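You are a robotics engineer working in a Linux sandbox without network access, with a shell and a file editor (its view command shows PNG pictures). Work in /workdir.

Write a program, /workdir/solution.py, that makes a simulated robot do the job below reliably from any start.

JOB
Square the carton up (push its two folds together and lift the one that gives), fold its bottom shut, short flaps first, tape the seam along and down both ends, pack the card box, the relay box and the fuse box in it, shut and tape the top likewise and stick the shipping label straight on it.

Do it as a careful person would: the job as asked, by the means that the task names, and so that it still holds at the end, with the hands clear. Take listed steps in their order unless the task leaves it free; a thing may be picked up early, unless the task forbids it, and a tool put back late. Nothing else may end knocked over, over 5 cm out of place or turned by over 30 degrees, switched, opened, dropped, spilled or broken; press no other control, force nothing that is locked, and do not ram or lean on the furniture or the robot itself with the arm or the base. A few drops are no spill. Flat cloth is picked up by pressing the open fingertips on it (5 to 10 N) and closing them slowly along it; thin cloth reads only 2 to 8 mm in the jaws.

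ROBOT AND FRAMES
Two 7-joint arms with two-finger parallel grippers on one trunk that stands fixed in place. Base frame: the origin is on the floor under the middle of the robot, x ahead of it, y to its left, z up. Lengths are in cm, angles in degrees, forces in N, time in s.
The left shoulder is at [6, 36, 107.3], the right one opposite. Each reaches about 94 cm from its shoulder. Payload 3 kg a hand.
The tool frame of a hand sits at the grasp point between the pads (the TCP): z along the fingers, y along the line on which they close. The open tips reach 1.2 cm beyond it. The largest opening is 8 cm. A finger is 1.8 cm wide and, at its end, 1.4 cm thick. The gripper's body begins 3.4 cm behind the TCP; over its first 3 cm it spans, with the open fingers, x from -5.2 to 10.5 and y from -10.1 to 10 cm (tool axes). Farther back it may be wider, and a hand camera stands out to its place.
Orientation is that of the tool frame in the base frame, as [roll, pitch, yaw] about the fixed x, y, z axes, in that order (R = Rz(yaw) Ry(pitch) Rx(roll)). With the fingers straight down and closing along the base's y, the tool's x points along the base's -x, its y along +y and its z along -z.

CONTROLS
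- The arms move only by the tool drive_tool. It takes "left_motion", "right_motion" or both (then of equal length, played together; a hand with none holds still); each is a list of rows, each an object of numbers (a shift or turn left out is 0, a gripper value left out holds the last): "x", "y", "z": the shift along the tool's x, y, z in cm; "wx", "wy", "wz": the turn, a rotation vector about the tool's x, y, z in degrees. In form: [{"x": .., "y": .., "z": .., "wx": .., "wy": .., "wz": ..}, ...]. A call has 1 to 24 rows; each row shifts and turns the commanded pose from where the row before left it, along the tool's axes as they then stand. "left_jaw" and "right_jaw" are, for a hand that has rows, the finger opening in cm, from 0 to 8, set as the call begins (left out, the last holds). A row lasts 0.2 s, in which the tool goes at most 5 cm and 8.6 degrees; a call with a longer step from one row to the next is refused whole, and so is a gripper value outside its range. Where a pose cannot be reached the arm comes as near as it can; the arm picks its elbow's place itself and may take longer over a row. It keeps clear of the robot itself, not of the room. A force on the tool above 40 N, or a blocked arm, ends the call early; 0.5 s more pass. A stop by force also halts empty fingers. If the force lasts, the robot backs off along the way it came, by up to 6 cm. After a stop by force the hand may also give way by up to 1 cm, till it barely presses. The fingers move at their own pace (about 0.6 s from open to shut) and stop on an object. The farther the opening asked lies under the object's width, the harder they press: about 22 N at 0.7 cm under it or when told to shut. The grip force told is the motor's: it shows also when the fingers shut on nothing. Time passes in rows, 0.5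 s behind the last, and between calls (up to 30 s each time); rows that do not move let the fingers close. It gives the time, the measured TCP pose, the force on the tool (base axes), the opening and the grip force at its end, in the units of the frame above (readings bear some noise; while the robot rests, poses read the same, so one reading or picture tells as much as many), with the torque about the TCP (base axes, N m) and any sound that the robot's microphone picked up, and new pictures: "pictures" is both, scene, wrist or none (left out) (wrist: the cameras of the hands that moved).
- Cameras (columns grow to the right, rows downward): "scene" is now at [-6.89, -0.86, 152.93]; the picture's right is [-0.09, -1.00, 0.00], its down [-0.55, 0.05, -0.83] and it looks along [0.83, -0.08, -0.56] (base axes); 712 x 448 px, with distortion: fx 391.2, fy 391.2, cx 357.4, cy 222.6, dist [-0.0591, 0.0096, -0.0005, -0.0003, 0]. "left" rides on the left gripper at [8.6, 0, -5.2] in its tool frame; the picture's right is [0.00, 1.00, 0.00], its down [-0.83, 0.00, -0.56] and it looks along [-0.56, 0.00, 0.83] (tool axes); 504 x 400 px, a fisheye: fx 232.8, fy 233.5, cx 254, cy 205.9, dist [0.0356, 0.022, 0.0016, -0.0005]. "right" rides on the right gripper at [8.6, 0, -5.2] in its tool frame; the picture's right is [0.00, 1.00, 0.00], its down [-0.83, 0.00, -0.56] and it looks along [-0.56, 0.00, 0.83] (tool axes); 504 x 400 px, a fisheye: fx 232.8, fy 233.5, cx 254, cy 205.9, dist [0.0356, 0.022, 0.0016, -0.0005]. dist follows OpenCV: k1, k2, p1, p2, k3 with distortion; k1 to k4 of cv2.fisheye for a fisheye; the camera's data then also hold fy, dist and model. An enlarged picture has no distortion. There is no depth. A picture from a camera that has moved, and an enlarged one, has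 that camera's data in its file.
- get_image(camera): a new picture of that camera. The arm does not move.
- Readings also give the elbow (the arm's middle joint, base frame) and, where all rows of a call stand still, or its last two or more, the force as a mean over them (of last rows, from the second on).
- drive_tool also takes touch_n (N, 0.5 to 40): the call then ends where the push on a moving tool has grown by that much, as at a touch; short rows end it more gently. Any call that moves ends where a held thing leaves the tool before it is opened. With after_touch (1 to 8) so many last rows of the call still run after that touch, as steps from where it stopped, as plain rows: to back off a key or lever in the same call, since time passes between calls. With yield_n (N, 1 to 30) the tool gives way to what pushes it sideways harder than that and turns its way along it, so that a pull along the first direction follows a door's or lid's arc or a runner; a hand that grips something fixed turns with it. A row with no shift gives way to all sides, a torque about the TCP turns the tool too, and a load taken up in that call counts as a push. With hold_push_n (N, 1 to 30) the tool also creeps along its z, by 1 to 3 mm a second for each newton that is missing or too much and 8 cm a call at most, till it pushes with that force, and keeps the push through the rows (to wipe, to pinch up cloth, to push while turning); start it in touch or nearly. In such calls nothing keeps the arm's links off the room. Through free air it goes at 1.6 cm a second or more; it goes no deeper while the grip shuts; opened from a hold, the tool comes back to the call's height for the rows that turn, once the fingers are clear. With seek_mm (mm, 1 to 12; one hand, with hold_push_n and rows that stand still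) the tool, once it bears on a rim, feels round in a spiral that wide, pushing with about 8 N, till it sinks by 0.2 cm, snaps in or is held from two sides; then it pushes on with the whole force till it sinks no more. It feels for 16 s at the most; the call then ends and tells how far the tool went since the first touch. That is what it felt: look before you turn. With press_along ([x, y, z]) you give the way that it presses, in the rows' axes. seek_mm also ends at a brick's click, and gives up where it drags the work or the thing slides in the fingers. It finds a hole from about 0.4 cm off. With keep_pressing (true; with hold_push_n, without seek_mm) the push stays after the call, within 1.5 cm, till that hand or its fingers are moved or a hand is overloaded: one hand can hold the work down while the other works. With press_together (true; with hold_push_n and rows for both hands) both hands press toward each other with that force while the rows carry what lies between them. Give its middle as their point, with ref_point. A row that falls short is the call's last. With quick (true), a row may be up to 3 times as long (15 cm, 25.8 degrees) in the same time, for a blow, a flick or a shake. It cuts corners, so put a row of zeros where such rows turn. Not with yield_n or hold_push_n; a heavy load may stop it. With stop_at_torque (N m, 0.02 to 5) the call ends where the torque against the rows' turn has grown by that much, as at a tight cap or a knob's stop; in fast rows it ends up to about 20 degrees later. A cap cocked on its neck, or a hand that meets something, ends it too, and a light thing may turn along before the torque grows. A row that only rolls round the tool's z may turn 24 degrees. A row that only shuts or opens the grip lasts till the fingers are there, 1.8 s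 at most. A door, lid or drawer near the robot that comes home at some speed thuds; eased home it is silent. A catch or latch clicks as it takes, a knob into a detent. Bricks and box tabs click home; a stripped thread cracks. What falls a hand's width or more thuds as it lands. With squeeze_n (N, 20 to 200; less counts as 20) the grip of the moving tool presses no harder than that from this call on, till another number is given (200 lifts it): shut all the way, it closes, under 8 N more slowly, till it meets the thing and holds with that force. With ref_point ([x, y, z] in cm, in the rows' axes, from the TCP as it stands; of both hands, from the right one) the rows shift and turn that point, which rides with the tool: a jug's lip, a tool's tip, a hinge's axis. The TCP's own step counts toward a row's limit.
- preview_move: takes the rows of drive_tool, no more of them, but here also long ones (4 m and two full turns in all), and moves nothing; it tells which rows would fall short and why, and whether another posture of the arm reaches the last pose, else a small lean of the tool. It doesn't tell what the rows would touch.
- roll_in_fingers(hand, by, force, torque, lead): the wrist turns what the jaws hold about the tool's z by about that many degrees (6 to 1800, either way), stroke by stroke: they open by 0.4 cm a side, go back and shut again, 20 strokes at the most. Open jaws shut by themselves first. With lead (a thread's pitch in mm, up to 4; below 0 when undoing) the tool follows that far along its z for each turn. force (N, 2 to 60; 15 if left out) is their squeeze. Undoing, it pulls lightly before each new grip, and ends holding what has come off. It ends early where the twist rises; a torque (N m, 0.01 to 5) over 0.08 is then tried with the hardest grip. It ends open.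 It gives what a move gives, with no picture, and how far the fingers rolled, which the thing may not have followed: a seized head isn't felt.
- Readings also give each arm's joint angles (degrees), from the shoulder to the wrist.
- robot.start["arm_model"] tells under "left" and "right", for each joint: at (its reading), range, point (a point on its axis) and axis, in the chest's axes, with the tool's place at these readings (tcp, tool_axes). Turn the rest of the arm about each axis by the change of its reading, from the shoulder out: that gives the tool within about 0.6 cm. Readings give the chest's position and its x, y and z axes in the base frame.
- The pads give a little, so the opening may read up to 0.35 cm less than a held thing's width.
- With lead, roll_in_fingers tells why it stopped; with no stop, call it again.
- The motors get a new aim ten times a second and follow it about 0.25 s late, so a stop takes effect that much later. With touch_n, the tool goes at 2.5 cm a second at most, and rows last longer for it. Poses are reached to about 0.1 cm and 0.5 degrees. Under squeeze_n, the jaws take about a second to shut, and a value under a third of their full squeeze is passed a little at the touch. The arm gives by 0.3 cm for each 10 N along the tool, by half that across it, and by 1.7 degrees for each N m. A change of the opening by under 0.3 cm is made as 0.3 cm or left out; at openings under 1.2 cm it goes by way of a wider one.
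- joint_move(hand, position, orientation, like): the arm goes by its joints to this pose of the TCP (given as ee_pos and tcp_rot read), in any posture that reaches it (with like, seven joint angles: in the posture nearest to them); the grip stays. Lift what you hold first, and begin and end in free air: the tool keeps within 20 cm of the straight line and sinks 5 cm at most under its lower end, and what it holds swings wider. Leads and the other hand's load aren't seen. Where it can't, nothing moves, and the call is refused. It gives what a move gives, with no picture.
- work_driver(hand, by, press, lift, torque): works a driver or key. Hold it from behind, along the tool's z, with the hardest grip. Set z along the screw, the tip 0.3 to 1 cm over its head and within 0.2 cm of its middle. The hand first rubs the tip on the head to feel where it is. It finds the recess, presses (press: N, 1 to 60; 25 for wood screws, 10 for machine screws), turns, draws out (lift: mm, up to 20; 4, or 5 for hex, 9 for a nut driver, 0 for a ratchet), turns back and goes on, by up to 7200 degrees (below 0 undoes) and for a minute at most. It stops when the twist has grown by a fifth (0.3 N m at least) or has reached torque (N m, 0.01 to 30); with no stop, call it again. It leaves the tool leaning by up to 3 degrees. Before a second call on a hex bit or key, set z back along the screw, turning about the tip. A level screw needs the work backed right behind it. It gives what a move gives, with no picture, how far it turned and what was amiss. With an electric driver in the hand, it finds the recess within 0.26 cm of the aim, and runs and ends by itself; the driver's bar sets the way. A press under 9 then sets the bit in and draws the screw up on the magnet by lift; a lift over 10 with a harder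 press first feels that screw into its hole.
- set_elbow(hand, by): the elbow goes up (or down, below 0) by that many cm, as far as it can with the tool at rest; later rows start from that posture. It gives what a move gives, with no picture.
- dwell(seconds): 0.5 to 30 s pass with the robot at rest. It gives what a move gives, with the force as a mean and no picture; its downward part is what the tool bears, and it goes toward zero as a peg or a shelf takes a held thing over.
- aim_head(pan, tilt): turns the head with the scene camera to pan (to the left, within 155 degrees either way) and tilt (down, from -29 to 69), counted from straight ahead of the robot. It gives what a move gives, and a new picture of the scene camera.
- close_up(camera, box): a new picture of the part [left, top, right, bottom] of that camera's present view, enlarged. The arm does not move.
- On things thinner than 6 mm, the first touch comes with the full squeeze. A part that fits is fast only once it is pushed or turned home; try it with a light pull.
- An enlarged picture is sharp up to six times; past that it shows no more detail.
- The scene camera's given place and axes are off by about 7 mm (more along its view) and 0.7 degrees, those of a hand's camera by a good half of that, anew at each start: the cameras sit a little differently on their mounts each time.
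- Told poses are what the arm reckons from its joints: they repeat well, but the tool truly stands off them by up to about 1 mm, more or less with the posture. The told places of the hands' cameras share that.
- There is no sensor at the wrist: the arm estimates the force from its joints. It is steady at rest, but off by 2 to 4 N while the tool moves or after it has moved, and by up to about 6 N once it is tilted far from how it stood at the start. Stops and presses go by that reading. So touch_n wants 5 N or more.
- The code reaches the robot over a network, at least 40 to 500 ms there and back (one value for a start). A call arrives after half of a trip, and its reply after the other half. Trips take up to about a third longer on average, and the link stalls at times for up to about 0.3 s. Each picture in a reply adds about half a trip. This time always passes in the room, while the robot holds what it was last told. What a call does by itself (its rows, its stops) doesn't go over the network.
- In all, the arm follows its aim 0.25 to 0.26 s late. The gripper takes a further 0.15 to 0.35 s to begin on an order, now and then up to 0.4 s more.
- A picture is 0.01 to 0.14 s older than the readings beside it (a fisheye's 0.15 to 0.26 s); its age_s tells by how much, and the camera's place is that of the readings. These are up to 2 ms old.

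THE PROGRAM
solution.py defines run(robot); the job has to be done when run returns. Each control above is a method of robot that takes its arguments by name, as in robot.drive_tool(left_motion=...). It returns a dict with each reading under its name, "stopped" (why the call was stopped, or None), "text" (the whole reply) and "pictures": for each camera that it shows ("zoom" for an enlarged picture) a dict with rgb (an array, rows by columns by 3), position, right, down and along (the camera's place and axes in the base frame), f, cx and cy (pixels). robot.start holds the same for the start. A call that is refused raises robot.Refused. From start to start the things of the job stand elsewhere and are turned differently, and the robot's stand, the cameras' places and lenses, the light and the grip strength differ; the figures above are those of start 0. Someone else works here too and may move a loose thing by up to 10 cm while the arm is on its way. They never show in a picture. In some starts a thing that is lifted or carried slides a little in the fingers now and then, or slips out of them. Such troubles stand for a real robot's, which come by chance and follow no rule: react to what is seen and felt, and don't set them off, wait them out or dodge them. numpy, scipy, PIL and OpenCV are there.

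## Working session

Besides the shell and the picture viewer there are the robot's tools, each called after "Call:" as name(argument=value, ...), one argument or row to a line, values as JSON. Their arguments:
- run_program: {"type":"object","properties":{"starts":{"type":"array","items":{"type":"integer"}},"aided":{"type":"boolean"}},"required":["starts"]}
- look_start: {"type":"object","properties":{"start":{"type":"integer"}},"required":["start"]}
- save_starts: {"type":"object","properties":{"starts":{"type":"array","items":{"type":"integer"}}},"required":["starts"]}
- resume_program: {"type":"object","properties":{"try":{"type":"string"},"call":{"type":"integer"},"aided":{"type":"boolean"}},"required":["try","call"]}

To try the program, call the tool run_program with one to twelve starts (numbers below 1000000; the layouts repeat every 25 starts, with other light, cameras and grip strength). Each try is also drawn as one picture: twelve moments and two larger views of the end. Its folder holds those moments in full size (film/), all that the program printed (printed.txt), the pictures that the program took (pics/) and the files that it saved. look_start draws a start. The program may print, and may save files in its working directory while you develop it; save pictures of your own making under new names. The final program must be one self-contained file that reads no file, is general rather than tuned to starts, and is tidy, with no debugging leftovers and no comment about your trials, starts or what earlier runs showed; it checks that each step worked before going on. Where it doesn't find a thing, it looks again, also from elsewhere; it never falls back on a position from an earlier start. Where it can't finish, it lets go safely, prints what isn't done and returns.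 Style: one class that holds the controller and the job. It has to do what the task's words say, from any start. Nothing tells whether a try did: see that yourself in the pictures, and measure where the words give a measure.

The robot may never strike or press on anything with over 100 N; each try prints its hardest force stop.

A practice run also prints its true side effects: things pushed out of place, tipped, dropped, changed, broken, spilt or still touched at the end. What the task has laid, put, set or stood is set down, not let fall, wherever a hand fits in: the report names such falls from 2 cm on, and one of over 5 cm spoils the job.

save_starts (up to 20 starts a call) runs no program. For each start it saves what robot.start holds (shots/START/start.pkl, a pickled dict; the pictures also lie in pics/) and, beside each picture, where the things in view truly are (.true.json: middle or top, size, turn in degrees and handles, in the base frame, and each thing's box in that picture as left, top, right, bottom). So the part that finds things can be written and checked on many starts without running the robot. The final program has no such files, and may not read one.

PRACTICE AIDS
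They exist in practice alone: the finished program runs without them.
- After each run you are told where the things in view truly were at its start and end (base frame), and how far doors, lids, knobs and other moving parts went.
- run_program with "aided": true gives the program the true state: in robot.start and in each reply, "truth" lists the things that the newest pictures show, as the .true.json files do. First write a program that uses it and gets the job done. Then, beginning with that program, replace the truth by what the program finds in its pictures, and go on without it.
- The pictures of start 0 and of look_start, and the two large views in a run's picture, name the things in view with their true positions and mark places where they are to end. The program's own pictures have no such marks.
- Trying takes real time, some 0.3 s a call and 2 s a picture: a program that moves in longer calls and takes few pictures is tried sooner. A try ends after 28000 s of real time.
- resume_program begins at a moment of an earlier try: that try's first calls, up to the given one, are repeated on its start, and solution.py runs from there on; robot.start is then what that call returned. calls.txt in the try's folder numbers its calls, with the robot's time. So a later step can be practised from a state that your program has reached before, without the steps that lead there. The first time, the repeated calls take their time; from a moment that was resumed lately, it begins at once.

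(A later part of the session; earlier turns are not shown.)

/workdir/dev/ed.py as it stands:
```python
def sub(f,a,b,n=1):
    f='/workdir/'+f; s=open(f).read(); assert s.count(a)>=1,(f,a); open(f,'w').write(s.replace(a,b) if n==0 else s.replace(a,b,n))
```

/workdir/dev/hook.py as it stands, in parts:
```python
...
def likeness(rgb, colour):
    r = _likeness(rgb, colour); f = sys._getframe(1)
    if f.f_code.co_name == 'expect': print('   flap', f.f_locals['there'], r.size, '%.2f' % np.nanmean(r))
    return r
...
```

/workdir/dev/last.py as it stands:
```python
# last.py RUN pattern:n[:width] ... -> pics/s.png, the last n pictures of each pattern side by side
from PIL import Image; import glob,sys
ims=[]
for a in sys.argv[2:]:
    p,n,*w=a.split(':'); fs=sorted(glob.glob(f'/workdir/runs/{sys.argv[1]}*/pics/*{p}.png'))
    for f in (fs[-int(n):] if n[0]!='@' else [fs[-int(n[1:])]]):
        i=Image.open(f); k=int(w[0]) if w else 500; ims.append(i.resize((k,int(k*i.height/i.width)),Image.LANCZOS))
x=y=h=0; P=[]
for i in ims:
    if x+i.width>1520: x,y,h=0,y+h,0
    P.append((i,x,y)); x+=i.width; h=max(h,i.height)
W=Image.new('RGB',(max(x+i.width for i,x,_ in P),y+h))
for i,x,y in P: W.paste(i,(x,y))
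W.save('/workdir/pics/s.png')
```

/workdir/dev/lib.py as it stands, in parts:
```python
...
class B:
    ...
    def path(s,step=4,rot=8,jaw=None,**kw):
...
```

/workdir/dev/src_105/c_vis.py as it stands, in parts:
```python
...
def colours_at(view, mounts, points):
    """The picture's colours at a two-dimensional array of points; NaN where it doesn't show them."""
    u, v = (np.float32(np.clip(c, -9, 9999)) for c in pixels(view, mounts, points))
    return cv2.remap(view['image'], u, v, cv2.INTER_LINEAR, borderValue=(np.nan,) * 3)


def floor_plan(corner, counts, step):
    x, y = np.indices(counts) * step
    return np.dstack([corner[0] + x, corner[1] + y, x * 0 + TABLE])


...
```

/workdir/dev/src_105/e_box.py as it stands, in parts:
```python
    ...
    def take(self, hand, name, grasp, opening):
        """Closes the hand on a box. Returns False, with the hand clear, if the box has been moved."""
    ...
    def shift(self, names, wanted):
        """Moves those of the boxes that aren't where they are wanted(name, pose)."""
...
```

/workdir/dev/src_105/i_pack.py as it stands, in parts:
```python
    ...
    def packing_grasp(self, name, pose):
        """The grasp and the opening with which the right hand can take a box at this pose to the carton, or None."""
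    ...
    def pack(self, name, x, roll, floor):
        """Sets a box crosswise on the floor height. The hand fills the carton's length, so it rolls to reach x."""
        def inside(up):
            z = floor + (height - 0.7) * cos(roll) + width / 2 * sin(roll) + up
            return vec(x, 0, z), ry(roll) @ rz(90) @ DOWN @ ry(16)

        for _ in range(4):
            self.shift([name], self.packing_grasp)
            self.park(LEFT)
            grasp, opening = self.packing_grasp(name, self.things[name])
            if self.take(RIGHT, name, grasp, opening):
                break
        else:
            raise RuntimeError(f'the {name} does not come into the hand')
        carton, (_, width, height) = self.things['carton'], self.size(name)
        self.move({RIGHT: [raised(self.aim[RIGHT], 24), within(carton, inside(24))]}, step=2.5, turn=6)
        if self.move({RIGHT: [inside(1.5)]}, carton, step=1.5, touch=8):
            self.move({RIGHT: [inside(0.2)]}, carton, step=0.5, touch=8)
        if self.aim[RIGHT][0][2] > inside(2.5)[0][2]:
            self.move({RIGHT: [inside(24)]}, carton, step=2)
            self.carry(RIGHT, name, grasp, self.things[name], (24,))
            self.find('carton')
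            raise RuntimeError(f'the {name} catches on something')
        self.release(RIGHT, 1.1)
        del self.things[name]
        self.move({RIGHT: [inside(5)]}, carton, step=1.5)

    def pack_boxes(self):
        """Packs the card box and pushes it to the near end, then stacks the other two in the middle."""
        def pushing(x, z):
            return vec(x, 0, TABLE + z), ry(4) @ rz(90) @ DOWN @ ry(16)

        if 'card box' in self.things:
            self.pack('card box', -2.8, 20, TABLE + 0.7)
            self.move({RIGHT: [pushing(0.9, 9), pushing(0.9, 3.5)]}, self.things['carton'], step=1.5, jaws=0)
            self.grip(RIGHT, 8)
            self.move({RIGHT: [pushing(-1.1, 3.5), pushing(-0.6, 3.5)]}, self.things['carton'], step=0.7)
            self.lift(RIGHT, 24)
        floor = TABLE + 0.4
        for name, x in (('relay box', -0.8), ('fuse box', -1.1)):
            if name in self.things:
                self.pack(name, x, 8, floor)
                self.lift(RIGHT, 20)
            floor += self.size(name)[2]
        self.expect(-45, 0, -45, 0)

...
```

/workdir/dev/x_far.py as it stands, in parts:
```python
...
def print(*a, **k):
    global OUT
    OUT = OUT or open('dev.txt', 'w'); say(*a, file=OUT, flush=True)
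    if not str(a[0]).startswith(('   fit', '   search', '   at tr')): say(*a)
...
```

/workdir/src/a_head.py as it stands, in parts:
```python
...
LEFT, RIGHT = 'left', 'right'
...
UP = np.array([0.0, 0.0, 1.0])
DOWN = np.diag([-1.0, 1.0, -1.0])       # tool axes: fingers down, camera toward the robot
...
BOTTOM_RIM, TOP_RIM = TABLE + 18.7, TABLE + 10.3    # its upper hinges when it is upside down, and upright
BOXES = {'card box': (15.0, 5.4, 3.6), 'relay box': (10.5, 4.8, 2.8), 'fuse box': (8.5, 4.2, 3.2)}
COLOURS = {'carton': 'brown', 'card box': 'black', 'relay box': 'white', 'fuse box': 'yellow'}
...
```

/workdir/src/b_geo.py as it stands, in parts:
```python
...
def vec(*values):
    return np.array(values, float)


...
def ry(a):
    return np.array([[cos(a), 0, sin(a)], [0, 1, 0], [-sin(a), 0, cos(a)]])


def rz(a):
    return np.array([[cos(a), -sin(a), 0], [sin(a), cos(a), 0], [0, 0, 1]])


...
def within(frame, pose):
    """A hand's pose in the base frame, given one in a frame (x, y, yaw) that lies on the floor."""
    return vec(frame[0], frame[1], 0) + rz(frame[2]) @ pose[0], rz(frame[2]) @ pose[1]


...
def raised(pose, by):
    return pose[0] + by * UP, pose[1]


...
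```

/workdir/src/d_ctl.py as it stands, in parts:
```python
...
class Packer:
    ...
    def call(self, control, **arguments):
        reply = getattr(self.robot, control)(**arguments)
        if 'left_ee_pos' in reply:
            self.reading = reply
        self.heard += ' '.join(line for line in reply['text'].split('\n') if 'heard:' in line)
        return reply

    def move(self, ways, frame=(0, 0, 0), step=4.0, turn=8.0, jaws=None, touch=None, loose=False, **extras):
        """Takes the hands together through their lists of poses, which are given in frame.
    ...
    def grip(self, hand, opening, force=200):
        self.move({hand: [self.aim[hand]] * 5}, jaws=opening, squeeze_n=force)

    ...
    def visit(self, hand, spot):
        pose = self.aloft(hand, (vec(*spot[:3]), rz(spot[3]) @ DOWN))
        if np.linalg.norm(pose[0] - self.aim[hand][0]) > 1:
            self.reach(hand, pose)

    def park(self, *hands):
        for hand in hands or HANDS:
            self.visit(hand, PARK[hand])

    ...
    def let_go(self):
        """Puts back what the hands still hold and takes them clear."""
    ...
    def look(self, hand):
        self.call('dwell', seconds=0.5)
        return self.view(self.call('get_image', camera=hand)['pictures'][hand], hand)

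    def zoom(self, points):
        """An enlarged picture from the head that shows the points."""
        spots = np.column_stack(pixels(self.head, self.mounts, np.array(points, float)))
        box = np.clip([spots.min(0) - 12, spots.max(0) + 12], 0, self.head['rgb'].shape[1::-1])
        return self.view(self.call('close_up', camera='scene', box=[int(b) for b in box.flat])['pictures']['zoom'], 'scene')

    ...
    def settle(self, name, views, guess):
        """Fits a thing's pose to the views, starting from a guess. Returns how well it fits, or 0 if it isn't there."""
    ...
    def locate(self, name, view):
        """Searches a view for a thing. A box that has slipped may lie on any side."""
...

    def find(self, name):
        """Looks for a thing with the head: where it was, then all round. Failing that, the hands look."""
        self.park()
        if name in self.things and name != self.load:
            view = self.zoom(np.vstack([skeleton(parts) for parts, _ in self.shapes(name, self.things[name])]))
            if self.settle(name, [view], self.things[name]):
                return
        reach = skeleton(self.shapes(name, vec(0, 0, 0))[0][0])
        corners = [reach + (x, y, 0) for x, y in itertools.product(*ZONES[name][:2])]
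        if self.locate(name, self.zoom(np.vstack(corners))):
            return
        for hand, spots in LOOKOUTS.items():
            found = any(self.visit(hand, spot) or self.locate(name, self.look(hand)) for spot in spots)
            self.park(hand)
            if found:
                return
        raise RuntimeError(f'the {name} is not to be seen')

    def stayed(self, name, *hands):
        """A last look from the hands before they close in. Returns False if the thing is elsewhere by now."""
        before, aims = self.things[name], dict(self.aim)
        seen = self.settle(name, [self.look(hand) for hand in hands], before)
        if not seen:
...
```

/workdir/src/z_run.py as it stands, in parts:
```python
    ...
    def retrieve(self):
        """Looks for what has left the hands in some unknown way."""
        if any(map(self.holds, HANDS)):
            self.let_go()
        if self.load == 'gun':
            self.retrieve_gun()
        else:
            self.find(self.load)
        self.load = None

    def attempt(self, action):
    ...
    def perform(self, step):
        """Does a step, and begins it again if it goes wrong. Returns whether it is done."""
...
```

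```bash
cd /workdir; for d in runs/08[3-8]* runs/099*; do [ -f $d/log.txt ] && awk -v r=$(basename $d) '/^[0-9]/{last=$0} /left the/{sub(/F\[.*w/,"w",last); sub(/q\[.*/,"",last); print r, last}' $d/log.txt ; done | cut -c1-130
```

```text
083_start17 434 d lay_gun_back:1141<tape:1128<traced:1485 r [ 76.3 -58.5  98.4] w0.00 
083_start2 319 d lay_gun_back:1141<tape:1128<traced:1485 r [ 70.3 -61.6  84.2] w0.00 
083_start3 317 d pack:1238<pack_boxes:1263<traced:1485 r [74.3  8.7 87.7] w3.84 
083_start5 449 d lay_gun_back:1141<tape:1128<traced:1485 r [ 69.4 -47.3 103.3] w0.00 
084_start5 450 d EXP:1522 r [ 69.  -46.5 104.4] w0.00 
088_start1 226 j swing:650<reach:665<visit:675 r [ 47.1 -62.  129.4] w3.70 
088_start13 233 d lay_tape:1324<tape:1288<traced:1668 r [ 65.9 -38.5 122. ] w0.00 
088_start14 243 j swing:650<reach:665<visit:675 r [ 47.  -61.1 129. ] w3.71 
088_start14 377 d pack:1398<pack_boxes:1424<traced:1668 r [ 67.6  -2.1 100.5] w3.92 
088_start16 259 j swing:650<reach:665<visit:675 r [ 47.1 -62.  129.2] w3.71 
088_start18 200 d lay_tape:1324<tape:1288<traced:1668 r [ 76.7 -65.5  96.3] w0.00 
088_start18 221 d retrieve_gun:1256<retrieve:1545<attempt:1553 r [ 78.6 -69.5  86.9] w0.00 
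088_start18 324 j swing:650<reach:665<visit:675 r [ 47.9 -61.5 128.6] w3.56 
088_start20 189 d lay_tape:1324<tape:1288<traced:1668 r [ 71.2 -59.6  95.4] w0.00 
088_start20 268 j swing:650<reach:665<visit:675 r [ 47.7 -61.7 128.8] w3.71 
088_start20 423 d pack:1398<pack_boxes:1424<traced:1668 r [61.1 25.5 93.4] w3.16 
088_start21 37 d carry:972<shift:990<prepare_flat:1035 l [74.1  0.4 85.8] w4.85 
088_start21 271 j swing:650<reach:665<visit:675 r [ 49.2 -62.2 126.2] w3.63 
088_start22 254 j swing:650<reach:665<visit:675 r [ 47.  -61.2 128.9] w3.70 
088_start22 368 d carry:972<shift:990<pack:1390 l [68.8 29.8 80.7] w3.94 
088_start22 381 d carry:972<shift:990<pack:1390 l [68.2 28.2 80.7] w3.81 
088_start23 268 j swing:650<reach:665<visit:675 r [ 47.5 -60.9 127.2] w3.57 
088_start24 320 d pack:1398<pack_boxes:1424<traced:1668 r [65.4 21.1 84.7] w3.84 
088_start8 230 j swing:650<reach:665<visit:675 r [ 48.  -60.6 129.1] w3.59 
099_start25 59 d carry:979<shift:997<prepare_flat:1042 l [63.5 14.3 81.1] w3.24 
099_start30 495 d lay_gun_back:1342<tape:1332<traced:1712 r [ 73.2 -58.2  84.1] w0.00 
```

```bash
cd /workdir; python3 - <<'E'
import sys; sys.path.insert(0,'dev')
from ed import sub
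sub('src/i_pack.py','''    def pack_boxes(self):
''','''    def fell_in(self, name):
        """Whether a box that has slipped shows inside the open carton."""
        self.find('carton')
        carton = self.things['carton']
        self.visit(RIGHT, (carton[0] + 8.6, carton[1], 100, 0))
        floor = (floor_plan((-11, -7.5), (45, 31), 0.5) + 3 * UP) @ rz(carton[2]).T + carton * (1, 1, 0)
        share = np.nanmean(likeness(colours_at(self.look(RIGHT), self.mounts, floor), COLOURS[name]) > 0.5)
        print('INSIDE', name, share)
        return share > 0.05

    def pack_boxes(self):
''')
sub('src/i_pack.py','inside(2.5)[0][2]','inside(4.2)[0][2]')
sub('src/z_run.py','''        else:
            self.find(self.load)
''','''        elif self.rim == TOP_RIM and self.fell_in(self.load):
            del self.things[self.load]
        else:
            self.find(self.load)
''')
E
grep "^== [789]" runs/099_start46/dev.txt
cat > dev/x_box.py <<'E'
LOUD = True
def drop_at(self, name, pose):
    self.shift([name], self.packing_grasp); self.park(LEFT)
    grasp, opening = self.packing_grasp(name, self.things[name]); self.take(RIGHT, name, grasp, opening)
    self.move({RIGHT: [raised(self.aim[RIGHT], 24), pose]}, step=2.5, turn=6); self.grip(RIGHT, 8); self.let_go()
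def inside_all(self):
    self.find('carton'); carton = self.things['carton']
    for n in BOXES: self.fell_in(n)
E
(cat dev/x_box.py; cat <<'E'
def EXP(self):
    inside_all(self)
    c = self.things['carton']
    for name, x in (('card box', -1), ('relay box', 0), ('fuse box', 1)):
        drop_at(self, name, within(c, (vec(x, 0, 96), rz(90) @ DOWN @ ry(16)))); inside_all(self)
        self.retrieve(); print(list(self.things))
E
) > dev/x_tmp.py; n=$(grep "^== 8" runs/099_start46/dev.txt | sed 's/.*call \([0-9]*\).*/\1/'); python3 dev/build.py exp 099_start46 $n < dev/x_tmp.py
```

```text
== 7 turn the carton upright: call 270 t 560 real 58 
== 8 open its top: call 286 t 588 real 24 
== 9 pack the boxes: call 375 t 821 real 204 
resume 099_start46 call 286
1819 lines
```

Call:
resume_program(
  try="099_start46",
  call=286,
  aided=true,
)

```text
start 46: the program ran to its end; ended at 938 s after 162 calls; force stops 0; side effects: sp cards was dropped, not set down; sp relays was dropped, not set down; sp fuses was dropped, not set down; card box was let fall 19 cm into its place; relay box was let fall 16 cm into its place; fuse box was let fall 13 cm into its place; picture: runs/109_start46/film.png
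truly, at the start (base frame, cm): carton middle [72.5, -17.1, 74.2], turned -85.0 degrees; card box middle [73.8, 0.3, 75.8], turned 0.0 degrees; carton inside top [68.0, -17.5, 82.8], turned -85.0 degrees; relay box middle [65.9, 14.5, 75.4], turned 85.0 degrees; fuse box middle [74.5, 20.6, 75.6], turned -112.0 degrees; shipping label middle [85.0, 11.4, 81.5], turned -83.0 degrees; carton back bottom flap middle [64.7, -34.9, 75.2], turned to 0.0 degrees (shut 90.0, open 0.0); carton front bottom flap middle [63.1, -18.0, 74.2], turned to 0.0 degrees (shut 90.0, open 0.0); carton left bottom flap middle [63.2, -14.5, 74.9], turned to 0.0 degrees (shut 90.0, open 0.0); carton right bottom flap middle [65.4, -38.4, 74.5], turned to -0.0 degrees (shut 90.0, open 0.0); label feeder middle [87.6, 11.7, 77.7], turned -83.0 degrees; carton back wall middle [74.0, -34.0, 75.2], turned to 178.0 degrees (shut 90.0, open 0.0); carton left wall middle [72.2, -13.6, 74.9], turned to 2.0 degrees (shut 90.0, open 0.0)
truly, at the end (base frame, cm): carton middle [68.7, -11.3, 79.2], turned -9.0 degrees; card box middle [67.4, -19.8, 76.2], turned -98.0 degrees; relay box middle [67.4, -19.3, 79.4], turned -99.0 degrees; fuse box middle [68.6, -20.1, 82.4], turned 82.0 degrees; shipping label middle [85.0, 11.4, 81.5], turned -83.0 degrees; carton right top flap middle [79.7, -21.7, 88.2], turned to -0.0 degrees (shut 90.0, open 0.0); carton front top flap middle [69.1, -8.3, 87.4], turned to -44.9 degrees (shut 90.0, open 0.0); carton back top flap middle [66.2, -31.6, 87.4], turned to -45.2 degrees (shut 90.0, open 0.0); carton right wall middle [79.7, -21.8, 79.3], turned to 87.9 degrees (shut 90.0, open 0.0); carton left top flap middle [55.6, -18.2, 88.2], turned to -0.0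 degrees (shut 90.0, open 0.0); carton back wall middle [66.7, -28.6, 79.3], turned to 92.1 degrees (shut 90.0, open 0.0); carton right bottom flap middle [75.4, -21.3, 74.6], turned to 89.7 degrees (shut 90.0, open 0.0); carton front bottom flap middle [68.0, -15.6, 74.2], turned to 89.9 degrees (shut 90.0, open 0.0); carton back bottom flap middle [67.3, -24.3, 74.2], turned to 89.9 degrees (shut 90.0, open 0.0); carton left wall middle [55.6, -18.2, 79.3], turned to 87.9 degrees (shut 90.0, open 0.0); carton left bottom flap middle [59.9, -18.7, 74.6], turned to 89.7 degrees (shut 90.0, open 0.0)
truly, parts that move: carton back bottom flap turns from 90 (shut) to 0 (open) degrees: 0 at the start, -0.1 to 90.2 on the way, 89.9 at the end; carton front bottom flap turns from 90 (shut) to 0 (open) degrees: 0 at the start, 0 to 90.3 on the way, 89.9 at the end; carton left bottom flap turns from 90 (shut) to 0 (open) degrees: 0 at the start, 0 to 168.6 on the way, 89.7 at the end; carton right bottom flap turns from 90 (shut) to 0 (open) degrees: -0 at the start, -0 to 165 on the way, 89.7 at the end; carton back wall turns from 90 (shut) to 0 (open) degrees: 178 at the start, 45.8 to 178 on the way, 92.1 at the end; carton left wall turns from 90 (shut) to 0 (open) degrees: 2 at the start, 2 to 134.2 on the way, 87.9 at the end; carton back top flap turns from 90 (shut) to 0 (open) degrees: 0 at the start, -91 to 1.5 on the way, -45.2 at the end; carton front top flap turns from 90 (shut) to 0 (open) degrees: 0 at the start, -90.2 to 5 on the way, -44.9 at the end
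860216
   fit carton s [ 67.6 -20.1  -8.5  91.8 -45.3   1.4 -44.2   0. ] 0.94 err [ 0.2 -0.2  0.5]
INSIDE fuse box 0.02724014336917563
   fit carton s [ 67.5 -20.1  -8.5  91.8 -45.2   1.4 -44.2   0. ] 0.94 err [ 0.2 -0.2  0.5]
INSIDE card box 0.3247311827956989
['carton', 'label', 'gun', 'fuse box', 'relay box']
   fit relay box l [65.  34.7 -0.3] 0.93 err [-0.6 -0.  -0.3]
  #359 carry:984<shift:1001 stopped in row 2 (left hand): the force on the tool changed by as much as was asked; the commanded pose now li
   fit relay box l [59.4 24.2 -0.2] 0.82 err [-0.6  0.  -0.2]
   fit relay box r [60.2 24.1 -0.1] 1.00 err [ 0.2 -0.1 -0.1]
   at trouble bw=92 rb=90 fb=90 bb=90 lb=90 lw=88 rw=88 bt=-45 rt=-0 ft=-45 lt=-0
   fit carton s [ 67.6 -20.1  -8.5  92.  -44.8   1.3 -44.2   0. ] 0.94 err [ 0.2 -0.2  0.5]
   fit carton s [ 67.6 -20.1  -8.5  92.  -44.8   1.3 -44.2   0. ] 0.94 err [ 0.2 -0.2  0.5]
INSIDE card box 0.14193548387096774
   fit carton s [ 67.6 -20.1  -8.5  92.  -44.8   1.3 -44.2   0. ] 0.94 err [ 0.2 -0.2  0.5]
INSIDE relay box 0.14551971326164875
   fit carton s [ 67.6 -20.1  -8.5  92.  -44.8   1.3 -44.2   0. ] 0.94 err [ 0.2 -0.2  0.5]
INSIDE fuse box 0.0
   fit carton s [ 67.6 -20.1  -8.5  92.  -44.8   1.3 -44.2   0. ] 0.94 err [ 0.2 -0.2  0.5]
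INSIDE relay box 0.14623655913978495
['carton', 'label', 'gun', 'fuse box']
   fit fuse box l [74.5 20.6 68. ] 1.00 err [-0. -0.  0.]
  #408 carry:984<shift:1001 stopped in row 2 (left hand): the force on the tool changed by as much as was asked; the commanded pose now li
   fit fuse box l [66.9 18.3 45.4] 1.00 err [ 0.   0.1 -0.6]
   fit fuse box r [66.9 18.1 45.7] 1.00 err [ 0.  -0.1 -0.3]
   at trouble bw=92 rb=90 fb=90 bb=90 lb=90 lw=88 rw=88 bt=-45 rt=-0 ft=-45 lt=-0
   fit carton s [ 67.6 -20.1  -8.5  91.9 -44.8   1.4 -44.    0. ] 0.94 err [ 0.2 -0.2  0.5]
   fit carton s [ 67.6 -20.1  -8.5  91.9 -44.7   1.4 -44.    0. ] 0.94 err [ 0.2 -0.2  0.5]
INSIDE card box 0.23727598566308244
   fit carton s [ 67.5 -20.1  -8.5  91.9 -44.7   1.3 -44.    0. ] 0.94 err [ 0.2 -0.2  0.5]
INSIDE relay box 0.04157706093189964
   fit carton s [ 67.5 -20.1  -8.5  91.9 -44.7   1.3 -44.    0. ] 0.94 err [ 0.2 -0.2  0.5]
INSIDE fuse box 0.15555555555555556
   fit carton s [ 67.5 -20.1  -8.5  91.9 -44.7   1.3 -44.    0. ] 0.94 err [ 0.2 -0.2  0.5]
INSIDE fuse box 0.15483870967741936
['carton', 'label', 'gun']
== 0 exp: call 448 t 937 real 236 bw=92 rb=90 fb=90 bb=90 lb=90 lw=88 rw=88 bt=-45 rt=-0 ft=-45 lt=-0
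end at stage 1
```

```bash
cd /workdir; grep -v "^   " runs/109*/dev.txt | cut -c1-130 | head -40; python3 dev/last.py 109 right:12:370
```

```text
INSIDE card box 0.05089605734767025
INSIDE relay box 0.0
INSIDE fuse box 0.0
  #310 carry:984<shift:1001 stopped in row 2 (left hand): the force on the tool changed by as much as was asked; the commanded pos
INSIDE card box 0.31971326164874553
INSIDE relay box 0.015053763440860216
INSIDE fuse box 0.02724014336917563
INSIDE card box 0.3247311827956989
['carton', 'label', 'gun', 'fuse box', 'relay box']
  #359 carry:984<shift:1001 stopped in row 2 (left hand): the force on the tool changed by as much as was asked; the commanded pos
INSIDE card box 0.14193548387096774
INSIDE relay box 0.14551971326164875
INSIDE fuse box 0.0
INSIDE relay box 0.14623655913978495
['carton', 'label', 'gun', 'fuse box']
  #408 carry:984<shift:1001 stopped in row 2 (left hand): the force on the tool changed by as much as was asked; the commanded pos
INSIDE card box 0.23727598566308244
INSIDE relay box 0.04157706093189964
INSIDE fuse box 0.15555555555555556
INSIDE fuse box 0.15483870967741936
['carton', 'label', 'gun']
== 0 exp: call 448 t 937 real 236 bw=92 rb=90 fb=90 bb=90 lb=90 lw=88 rw=88 bt=-45 rt=-0 ft=-45 lt=-0
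```

View /workdir/pics/s.png

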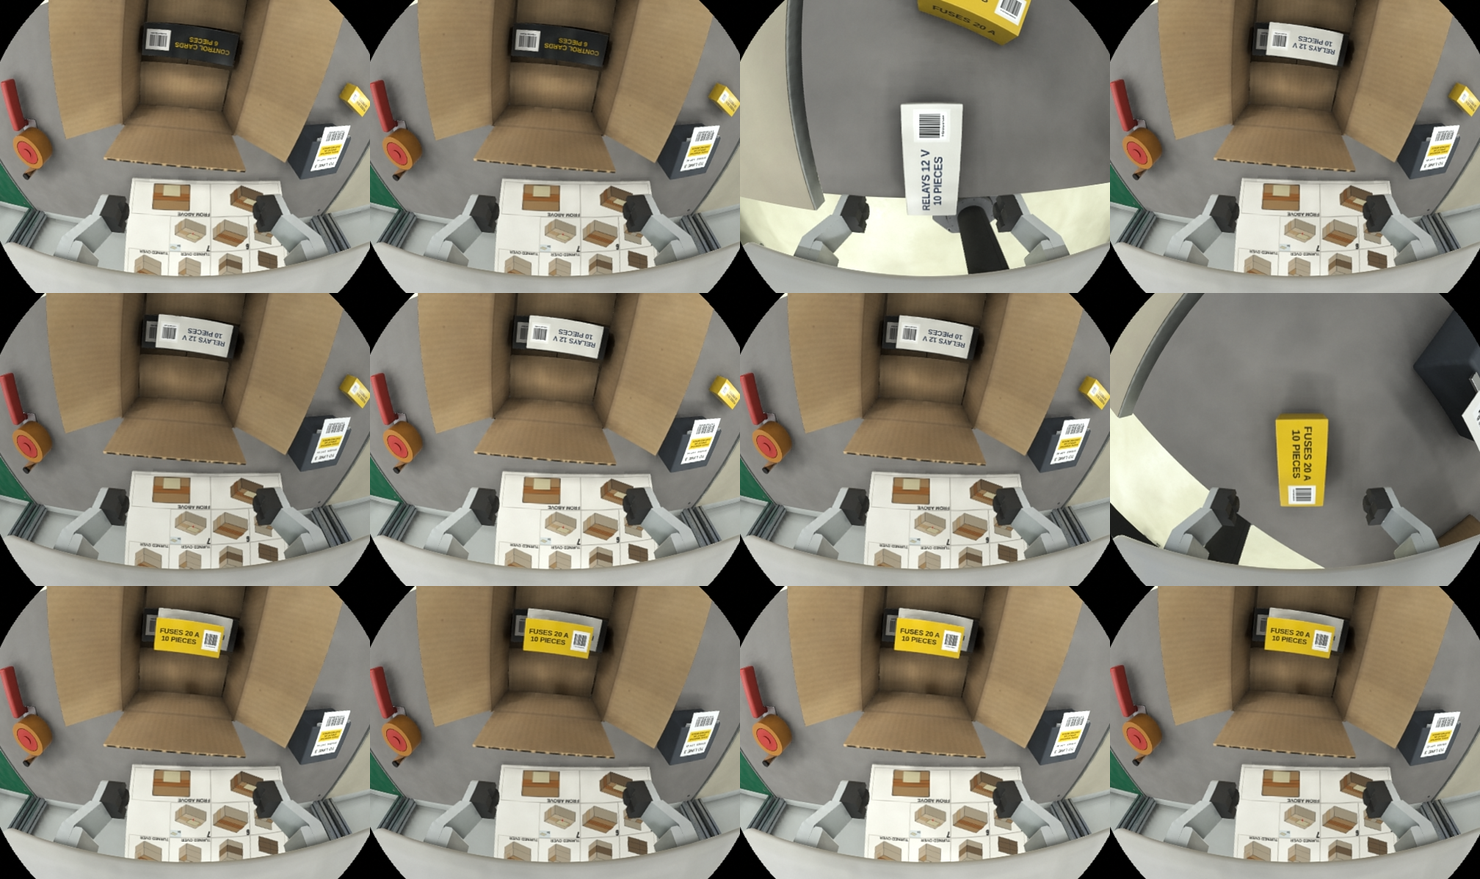

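```bash
cd /workdir; python3 - <<'E'
import sys; sys.path.insert(0,'dev')
from ed import sub
sub('src/i_pack.py','''        share = np.nanmean(likeness(colours_at(self.look(RIGHT), self.mounts, floor), COLOURS[name]) > 0.5)
        print('INSIDE', name, share)
        return share > 0.05
''','''        area = 0.25 * (likeness(colours_at(self.look(RIGHT), self.mounts, floor), COLOURS[name]) > 0.5).sum()
        return area > BOXES[name][0] * BOXES[name][1] / 2
''')
sub('src/z_run.py','''        elif self.rim == TOP_RIM and self.fell_in(self.load):
            del self.things[self.load]
        else:
            self.find(self.load)
''','''        elif not self.seek(self.load):
            if self.rim != TOP_RIM or not self.fell_in(self.load):
                raise RuntimeError(f'the {self.load} is lost')
            del self.things[self.load]
''')
sub('src/d_ctl.py','''    def find(self, name):
        """Looks for a thing with the head: where it was, then all round. Failing that, the hands look."""
''','''    def seek(self, name):
        """Looks for a thing with the head: where it was, then all round. Failing that, the hands look."""
''')
sub('src/d_ctl.py','''            if self.settle(name, [view], self.things[name]):
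                return
''','''            if self.settle(name, [view], self.things[name]):
                return True
''')
sub('src/d_ctl.py','''        if self.locate(name, self.zoom(np.vstack(corners))):
            return
''','''        if self.locate(name, self.zoom(np.vstack(corners))):
            return True
''')
sub('src/d_ctl.py','''            if found:
                return
        raise RuntimeError(f'the {name} is not to be seen')
''','''            if found:
                return True
        return False

    def find(self, name):
        if not self.seek(name):
            raise RuntimeError(f'the {name} is not to be seen')
''')
E
(cat dev/x_box.py; cat <<'E'
def EXP(self):
    for name, xy in (('fuse box', (66, 6)), ('card box', (68, 8))):
        self.shift([name], self.packing_grasp); self.park(LEFT)
        grasp, opening = self.packing_grasp(name, self.things[name]); self.take(RIGHT, name, grasp, opening)
        p, R = within(self.things[name], grasp); L = rz(self.things[name][2])[:, 0]
        tilt = max((Rotation.from_rotvec(L * s * 62, degrees=True).as_matrix() @ R for s in (1, -1)), key=lambda A: A[0, 2] + A[1, 2])
        self.move({RIGHT: [(p + 18 * UP, R), (p + 18 * UP, tilt), (p + 9 * UP, tilt)]}, step=2.5, turn=6); self.grip(RIGHT, 8); self.let_go()
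        self.call('get_image', camera='scene'); print(self.T.get(name))
        self.retrieve(); print(name, self.things[name], self.rolled)
    for step in (self.pack_boxes, self.fold_top_short_flaps, self.fold_top_long_flaps, self.tape): print('RESULT', self.perform(step))
E
) > dev/x_tmp.py; python3 dev/build.py exp 099_start46 286 < dev/x_tmp.py
```

```text
resume 099_start46 call 286
1826 lines
```

Call:
resume_program(
  try="099_start46",
  call=286,
  aided=true,
)

```text
start 46: the program ran to its end; ended at 1130 s after 236 calls; force stops 0; side effects: none; picture: runs/110_start46/film.png
truly, at the start (base frame, cm): carton middle [72.5, -17.1, 74.2], turned -85.0 degrees; card box middle [73.8, 0.3, 75.8], turned 0.0 degrees; carton inside top [68.0, -17.5, 82.8], turned -85.0 degrees; relay box middle [65.9, 14.5, 75.4], turned 85.0 degrees; fuse box middle [74.5, 20.6, 75.6], turned -112.0 degrees; shipping label middle [85.0, 11.4, 81.5], turned -83.0 degrees; carton back bottom flap middle [64.7, -34.9, 75.2], turned to 0.0 degrees (shut 90.0, open 0.0); carton front bottom flap middle [63.1, -18.0, 74.2], turned to 0.0 degrees (shut 90.0, open 0.0); carton left bottom flap middle [63.2, -14.5, 74.9], turned to 0.0 degrees (shut 90.0, open 0.0); carton right bottom flap middle [65.4, -38.4, 74.5], turned to -0.0 degrees (shut 90.0, open 0.0); label feeder middle [87.6, 11.7, 77.7], turned -83.0 degrees; carton back wall middle [74.0, -34.0, 75.2], turned to 178.0 degrees (shut 90.0, open 0.0); carton left wall middle [72.2, -13.6, 74.9], turned to 2.0 degrees (shut 90.0, open 0.0)
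truly, at the end (base frame, cm): carton middle [68.7, -10.9, 79.2], turned -6.0 degrees; shipping label middle [85.0, 11.4, 81.5], turned -83.0 degrees
truly, parts that move: carton back bottom flap turns from 90 (shut) to 0 (open) degrees: 0 at the start, 0 to 90.1 on the way, 90 at the end; carton front bottom flap turns from 90 (shut) to 0 (open) degrees: 0 at the start, 0 to 90.2 on the way, 90 at the end; carton left bottom flap turns from 90 (shut) to 0 (open) degrees: 0 at the start, 0 to 89.9 on the way, 89.8 at the end; carton right bottom flap turns from 90 (shut) to 0 (open) degrees: -0 at the start, -0 to 89.9 on the way, 89.7 at the end; carton back wall turns from 90 (shut) to 0 (open) degrees: 178 at the start, 92.1 to 178 on the way, 92.1 at the end; carton left wall turns from 90 (shut) to 0 (open) degrees: 2 at the start, 2 to 87.9 on the way, 87.9 at the end; carton back top flap turns from 90 (shut) to 0 (open) degrees: -45.9 at the start, -55.5 to 90.3 on the way, 90.1 at the end; carton front top flap turns from 90 (shut) to 0 (open) degrees: -45.6 at the start, -45.6 to 90.3 on the way, 90.2 at the end
y box': 0, 'card box': 0}
   fit card box r [60.8 23.8 45.5] 0.79 err [ 0.1 -0.1 -0.5]
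   fit relay box l [65.  34.7 -0.3] 0.93 err [-0.6 -0.  -0.3]
  #382 carry:988<shift:1005 stopped in row 2 (left hand): the force on the tool changed by as much as was asked; the commanded pose now li
   fit relay box l [59.  24.2 -0.1] 0.82 err [-1.  -0.1 -0.1]
   fit relay box r [60.1 24.2 -0.1] 1.00 err [ 0.1 -0.1 -0.1]
   fit fuse box r [67.7 15.5 59.3] 1.00 err [ 0.1 -0.2  0.3]
   slid #411 relay box [-1.2 -0.6  3.2] ['attempt1649', 'pack_boxes1516', 'pack1483']
   slid #411 fuse box [ 1.1  0.7 -3.3] ['attempt1649', 'pack_boxes1516', 'pack1483']
   fit carton s [ 67.2 -19.6  -6.6  91.9 -45.5   1.4 -44.4   0. ] 0.94 err [ 0.3 -0.1  0.4]
RESULT True
   fit carton r+l [ 67.4 -19.7  -6.7  92.3 -46.5  -0.3 -46.9  -1.5] 0.96 err [ 0.4 -0.2  0.3]
   fit carton s [ 67.7 -19.7  -6.6  91.9 -45.6  65.5 -44.2  65. ] 0.96 err [ 0.2 -0.2  0.4]
   flap False 202 0.16
RESULT True
   fit carton r+l [ 67.9 -19.7  -7.1  92.4 -47.3  66.5 -45.9  66.8] 0.98 err [ 0.4 -0.2 -0.1]
   fit carton s [ 67.8 -19.7  -6.6  92.   44.4  90.4  51.7  90. ] 0.96 err [ 0.2 -0.2  0.4]
   flap False 250 0.00
   flap False 248 0.00
   flap True 21 0.99
   flap True 21 1.00
RESULT True
   fit carton s [ 67.8 -19.7  -6.6  92.   44.4  90.4  51.7  90. ] 0.96 err [ 0.2 -0.2  0.4]
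   fit gun s [ 83.6 -63.8 -10.8] 0.97 
   fit gun r [ 83.7 -64.  -10.8] 1.00 err [-0.1 -0.2  0.2]
   fit carton l [ 67.9 -19.7  -6.8  92.8  44.9  90.3  51.2  90. ] 0.99 err [ 0.3 -0.1  0.2]
   fit gun_sag s [-0.   0.1  0.1] 0.86 
DRIFT [-0.02  0.1   0.07  0.86] 0.08
WHERE twisted roller [13.12  0.41 -4.63] true drift 0.11 [ 2.2 -1.6 -5.3] 1 False
WHERE twisted roller [12.61  0.39 -0.6 ] true drift 0.14 [ 1.8 -0.4 -4.6] 1 False
   fit gun_sag s [0.2 0.2 0.1] 0.86 
DRIFT [0.15 0.18 0.11 0.86] 0.14
DRIFT pressed slid -0.02
WHERE top roller [10.81  0.17  1.36] true drift -0.03 [ 0.2 -1.4  3.5] 1 False
WHERE mid roller [2.45 0.05 1.36] true drift -0.08 [ 0.  -0.8  2.6] 2 False
WHERE end roller [-11.44   0.17   1.38] true drift 0.11 [ 0.3 -0.1  2.7] 4 False
WHERE near roller [-13.67   0.11  -0.82] true drift -0.04 [-12.   -2.1  -5.9] 1 False
WHERE down roller [-13.56   0.53  -5.02] true drift 0.16 [-10.8  -1.2  -4.7] 1 False
   fit carton s [ 67.9 -19.7  -6.5  92.1  90.   90.4  89.9  90. ] 0.90 err [ 0.1 -0.1 -0.5]
RESULT True
== 0 exp: call 522 t 1128 real 522 bw=92 fb=90 lb=90 rb=90 bb=90 lw=88 rw=88 ft=90 bt=90 lt=90 rt=90
end at stage 1
```

```bash
cd /workdir; grep -v "^   \(flap\|fit carton\)" runs/110*/dev.txt | cut -c1-170 | head -70
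```

```text
   fit card box l [63.9 25.7 -0.2] 0.92 err [ 0.  -0.  -0.2]
   fit card box l [80.3 34.7 -0. ] 0.83 err [ 0.1  0.  -0. ]
   fit fuse box l [74.5 20.6 67.9] 1.00 err [-0.  -0.  -0.1]
  #307 carry:988<shift:1005 stopped in row 2 (left hand): the force on the tool changed by as much as was asked; the commanded pose now li
   fit fuse box l [66.9 18.2 44.9] 1.00 err [ 0.   0.  -0.1]
   fit fuse box r [66.9 18.1 45.4] 1.00 err [ 0.  -0.1  0.4]
   at trouble fb=90 lb=90 rb=90 bb=90 lw=88 rw=88 ft=-46 bt=-46 lt=0 rt=-0
{'name': 'fuse box', 'centre': [67.6, 15.7, 75.6], 'size': [8.5, 4.2, 3.2], 'yaw': -121.0, 'tilt': 0, 'foot_top_z': [74.0, 77.2]}
   search [67.8 15.6 60. ] 0.83
   fit fuse box s [67.8 15.5 59. ] 1.00 err [ 0.2 -0.2 -0. ]
   search [67.4 15.6 60. ] 0.81
   fit fuse box s [67.1 15.2 61.1] 0.74 err [-0.5 -0.5  2.1]
   search [67.8 15.6 60. ] 0.83
   fit fuse box s [67.8 15.5 59. ] 1.00 err [ 0.2 -0.2 -0. ]
   search [67.8 15.6 60. ] 0.83
   fit fuse box s [67.8 15.5 59. ] 1.00 err [ 0.2 -0.2 -0. ]
fuse box [67.76 15.52 58.96] {'carton': 0, 'label': 0, 'gun': 0, 'fuse box': 0, 'relay box': 0, 'card box': 0}
   fit card box l [80.3 34.7 -0. ] 0.75 err [ 0.1  0.  -0. ]
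  #336 carry:988<shift:1005 stopped in row 2 (left hand): the force on the tool changed by as much as was asked; the commanded pose now li
   fit card box l [62.4 22.6 45.1] 0.72 err [0.1 0.  0.1]
   fit card box r [62.5 22.5 45. ] 0.81 err [ 0.2 -0.1 -0. ]
   at trouble fb=90 lb=90 rb=90 bb=90 lw=88 rw=88 ft=-46 bt=-46 lt=0 rt=-0
{'name': 'card box', 'centre': [60.7, 23.9, 75.8], 'size': [15.0, 5.4, 3.6], 'yaw': 46.0, 'tilt': 0, 'foot_top_z': [74.0, 77.6]}
   search [61.  23.6 50. ] 0.59
   fit card box s [60.7 23.8 45.7] 0.90 err [ 0.  -0.1 -0.3]
   search [58.6 23.6 60. ] 0.43
   fit card box s [59.7 24.1 61.8] 0.28 err [-1.   0.2 15.8]
   search [60.6 24.  50. ] 0.46
   fit card box s [60.7 23.8 45.9] 0.87 err [ 0.  -0.1 -0.1]
   search [61.  23.6 50. ] 0.59
   fit card box s [60.7 23.8 45.7] 0.90 err [ 0.  -0.1 -0.3]
card box [60.74 23.78 45.74] {'carton': 0, 'label': 0, 'gun': 0, 'fuse box': 0, 'relay box': 0, 'card box': 0}
   fit card box r [60.8 23.8 45.5] 0.79 err [ 0.1 -0.1 -0.5]
   fit relay box l [65.  34.7 -0.3] 0.93 err [-0.6 -0.  -0.3]
  #382 carry:988<shift:1005 stopped in row 2 (left hand): the force on the tool changed by as much as was asked; the commanded pose now li
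   fit relay box l [59.  24.2 -0.1] 0.82 err [-1.  -0.1 -0.1]
   fit relay box r [60.1 24.2 -0.1] 1.00 err [ 0.1 -0.1 -0.1]
   fit fuse box r [67.7 15.5 59.3] 1.00 err [ 0.1 -0.2  0.3]
   slid #411 relay box [-1.2 -0.6  3.2] ['attempt1649', 'pack_boxes1516', 'pack1483']
   slid #411 fuse box [ 1.1  0.7 -3.3] ['attempt1649', 'pack_boxes1516', 'pack1483']
RESULT True
RESULT True
RESULT True
   fit gun s [ 83.6 -63.8 -10.8] 0.97 
   fit gun r [ 83.7 -64.  -10.8] 1.00 err [-0.1 -0.2  0.2]
   fit gun_sag s [-0.   0.1  0.1] 0.86 
DRIFT [-0.02  0.1   0.07  0.86] 0.08
WHERE twisted roller [13.12  0.41 -4.63] true drift 0.11 [ 2.2 -1.6 -5.3] 1 False
WHERE twisted roller [12.61  0.39 -0.6 ] true drift 0.14 [ 1.8 -0.4 -4.6] 1 False
   fit gun_sag s [0.2 0.2 0.1] 0.86 
DRIFT [0.15 0.18 0.11 0.86] 0.14
DRIFT pressed slid -0.02
WHERE top roller [10.81  0.17  1.36] true drift -0.03 [ 0.2 -1.4  3.5] 1 False
WHERE mid roller [2.45 0.05 1.36] true drift -0.08 [ 0.  -0.8  2.6] 2 False
WHERE end roller [-11.44   0.17   1.38] true drift 0.11 [ 0.3 -0.1  2.7] 4 False
WHERE near roller [-13.67   0.11  -0.82] true drift -0.04 [-12.   -2.1  -5.9] 1 False
WHERE down roller [-13.56   0.53  -5.02] true drift 0.16 [-10.8  -1.2  -4.7] 1 False
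RESULT True
== 0 exp: call 522 t 1128 real 522 bw=92 fb=90 lb=90 rb=90 bb=90 lw=88 rw=88 ft=90 bt=90 lt=90 rt=90
```

```bash
cd /workdir; echo; for d in runs/083* runs/088* runs/099*; do [ -f $d/log.txt ] && awk -v r=$(basename $d) '/^==/{st=$2} /^   search/{ if (st!="" && prev !~ /search/ && last !~ /at trouble/) print r, "stage", st+1, prev } {if ($0 !~ /search/) last=prev; prev=$0}' $d/dev.txt | grep -v "0\.[6-9][0-9] \|1\.00 " | cut -c1-140; done | head -50
```

```text
083_start12 stage 9    fit fuse box s [ 66.9  17.9 180. ] 0.00 err [-2.5  5.4  1. ]
083_start17 stage 12    fit gun s [ 84.5 -65.6  18.8] 0.00 err [  9.9 -21.2  52.8]
083_start4 stage 1    fit card box s [68.5 -1.9  0.1] 0.05 err [-4.8 -5.5  0.1]
083_start4 stage 1    fit carton s [ 65.4 -16.1  -0. ] 0.37 err [-3.5 -0.1 -0. ]
083_start5 stage 12    fit gun s [ 76.9 -56.    8. ] 0.00 err [ -5.4 -13.1  72. ]
083_start5 stage 12    fit gun r [ 85.  -40.9  66.6] 0.19 err [  2.7   2.  -49.4]
083_start5 stage 12    fit gun s [ 76.9 -56.    8. ] 0.00 err [ -5.4 -13.1  72. ]
083_start7 stage 1    fit card box s [67.5  4.8 13. ] 0.11 err [-5.2  2.  -0. ]
083_start9 stage 9    fit fuse box s [71.2 11.6 43. ] 0.06 err [ 0.6 -6.2  3. ]
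088_start1 stage 12    fit gun s [ 75.7 -65.7   9.9] 0.00 err [5.8 2.2 9.9]
088_start13 stage 1    fit carton s [ 63.1 -17.  -11.2] 0.11 err [-11.6   2.9   4.8]
088_start13 stage 6    at trouble bw=91 lb=88 fb=50 bb=50 rb=88 lw=89 rw=89 bt=1 ft=3 lt=0 rt=0
088_start13 stage 6    at trouble bw=91 lb=88 fb=50 bb=50 rb=88 lw=89 rw=89 bt=1 ft=3 lt=0 rt=0
088_start13 stage 6    at trouble bw=91 lb=88 fb=50 bb=50 rb=88 lw=89 rw=89 bt=1 ft=3 lt=0 rt=0
088_start14 stage 9    at trouble bw=90 bb=90 fb=90 lb=90 rb=90 lw=90 rw=90 bt=-46 ft=-45 lt=-1 rt=0
088_start14 stage 9    fit relay box s [100.  -10.2  50.4] 0.33 err [32.6 -9.7 83.4]
088_start14 stage 12    fit gun s [ 86.  -62.2  23.8] 0.00 err [15.8  5.1 23.8]
088_start16 stage 12    fit gun s [ 84.1 -64.8  23.8] 0.00 err [13.8  3.2 24.8]
088_start18 stage 12    fit gun s [ 72.  -62.3   0.2] 0.00 err [1.2 5.1 3.2]
088_start20 stage 9    at trouble bw=90 bb=90 fb=90 lb=90 rb=90 lw=90 rw=90 bt=-45 ft=-44 lt=-1 rt=0
088_start20 stage 12    fit gun s [ 77.  -62.6  11.1] 0.00 err [ 6.4  4.4 12.1]
088_start21 stage 1    at trouble bw=178 fb=0 lb=0 bb=0 lw=2 lt=0 ft=0 bt=0
088_start21 stage 1    fit card box s [ 73.4  -1.7 157.5] 0.31 err [ -0.4  -1.9 -22.5]
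088_start21 stage 1    fit carton s [ 64.5 -16.1   1.4] 0.29 err [-2.1 -0.2  0.4]
088_start21 stage 12    fit gun s [ 83.8 -63.9 -10.7] 0.00 err [ 13.7   4.  -11.7]
088_start22 stage 1    fit carton s [ 65.5 -16.   -0.1] 0.43 err [-2.4 -0.  -0.1]
088_start22 stage 9    at trouble bw=90 bb=90 fb=90 lb=90 rb=90 lw=90 rw=90 bt=-45 ft=-45 lt=-1 rt=0
088_start22 stage 9    at trouble bw=90 bb=90 fb=90 lb=90 rb=90 lw=90 rw=90 bt=-45 ft=-45 lt=-1 rt=0
088_start22 stage 12    fit gun s [ 77.1 -62.3   4.7] 0.00 err [6.5 4.7 3.7]
088_start23 stage 9    fit card box s [88.4 24.8 -4.7] 0.30 err [-4.1  4.4 -2.7]
088_start23 stage 12    fit gun s [ 85.3 -69.1  -1.9] 0.00 err [15.2 -1.7  1.1]
088_start24 stage 9    at trouble bw=90 bb=90 rb=90 fb=90 lb=90 lw=90 rw=90 bt=-44 ft=-45 lt=-0 rt=-0
088_start24 stage 9    fit relay box s [63.4 20.4 60.2] 0.39 err [-2.2 -0.7 15.2]
088_start8 stage 12    fit gun s [ 75.3 -74.6 -11.6] 0.00 err [  5.   -6.8 -13.6]
099_start25 stage 1    fit fuse box s [67.5 10.9 67.1] 0.13 
099_start25 stage 1    at trouble 
099_start25 stage 1    fit carton s [ 66.3 -16.3  -0.1] 0.36 
099_start25 stage 6    fit carton s [ 70.2 -21.7   6.2  91.1  89.9  90.   90.   90. ] 0.26 
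099_start27 stage 1    fit fuse box s [71.8 19.8 17. ] 0.02 
099_start30 stage 9    fit relay box s [71.3 11.8 -0.2] 0.00 
099_start30 stage 9    fit fuse box s [71.1 18.2 -3.1] 0.26 
099_start38 stage 1    fit carton s [ 70.5 -18.4 -14.3] 0.28 
099_start39 stage 9    fit card box s [ 63.2  11.4 225.6] 0.26 
099_start46 stage 1    fit card box s [73.2  0.9 -0.1] 0.21 
```

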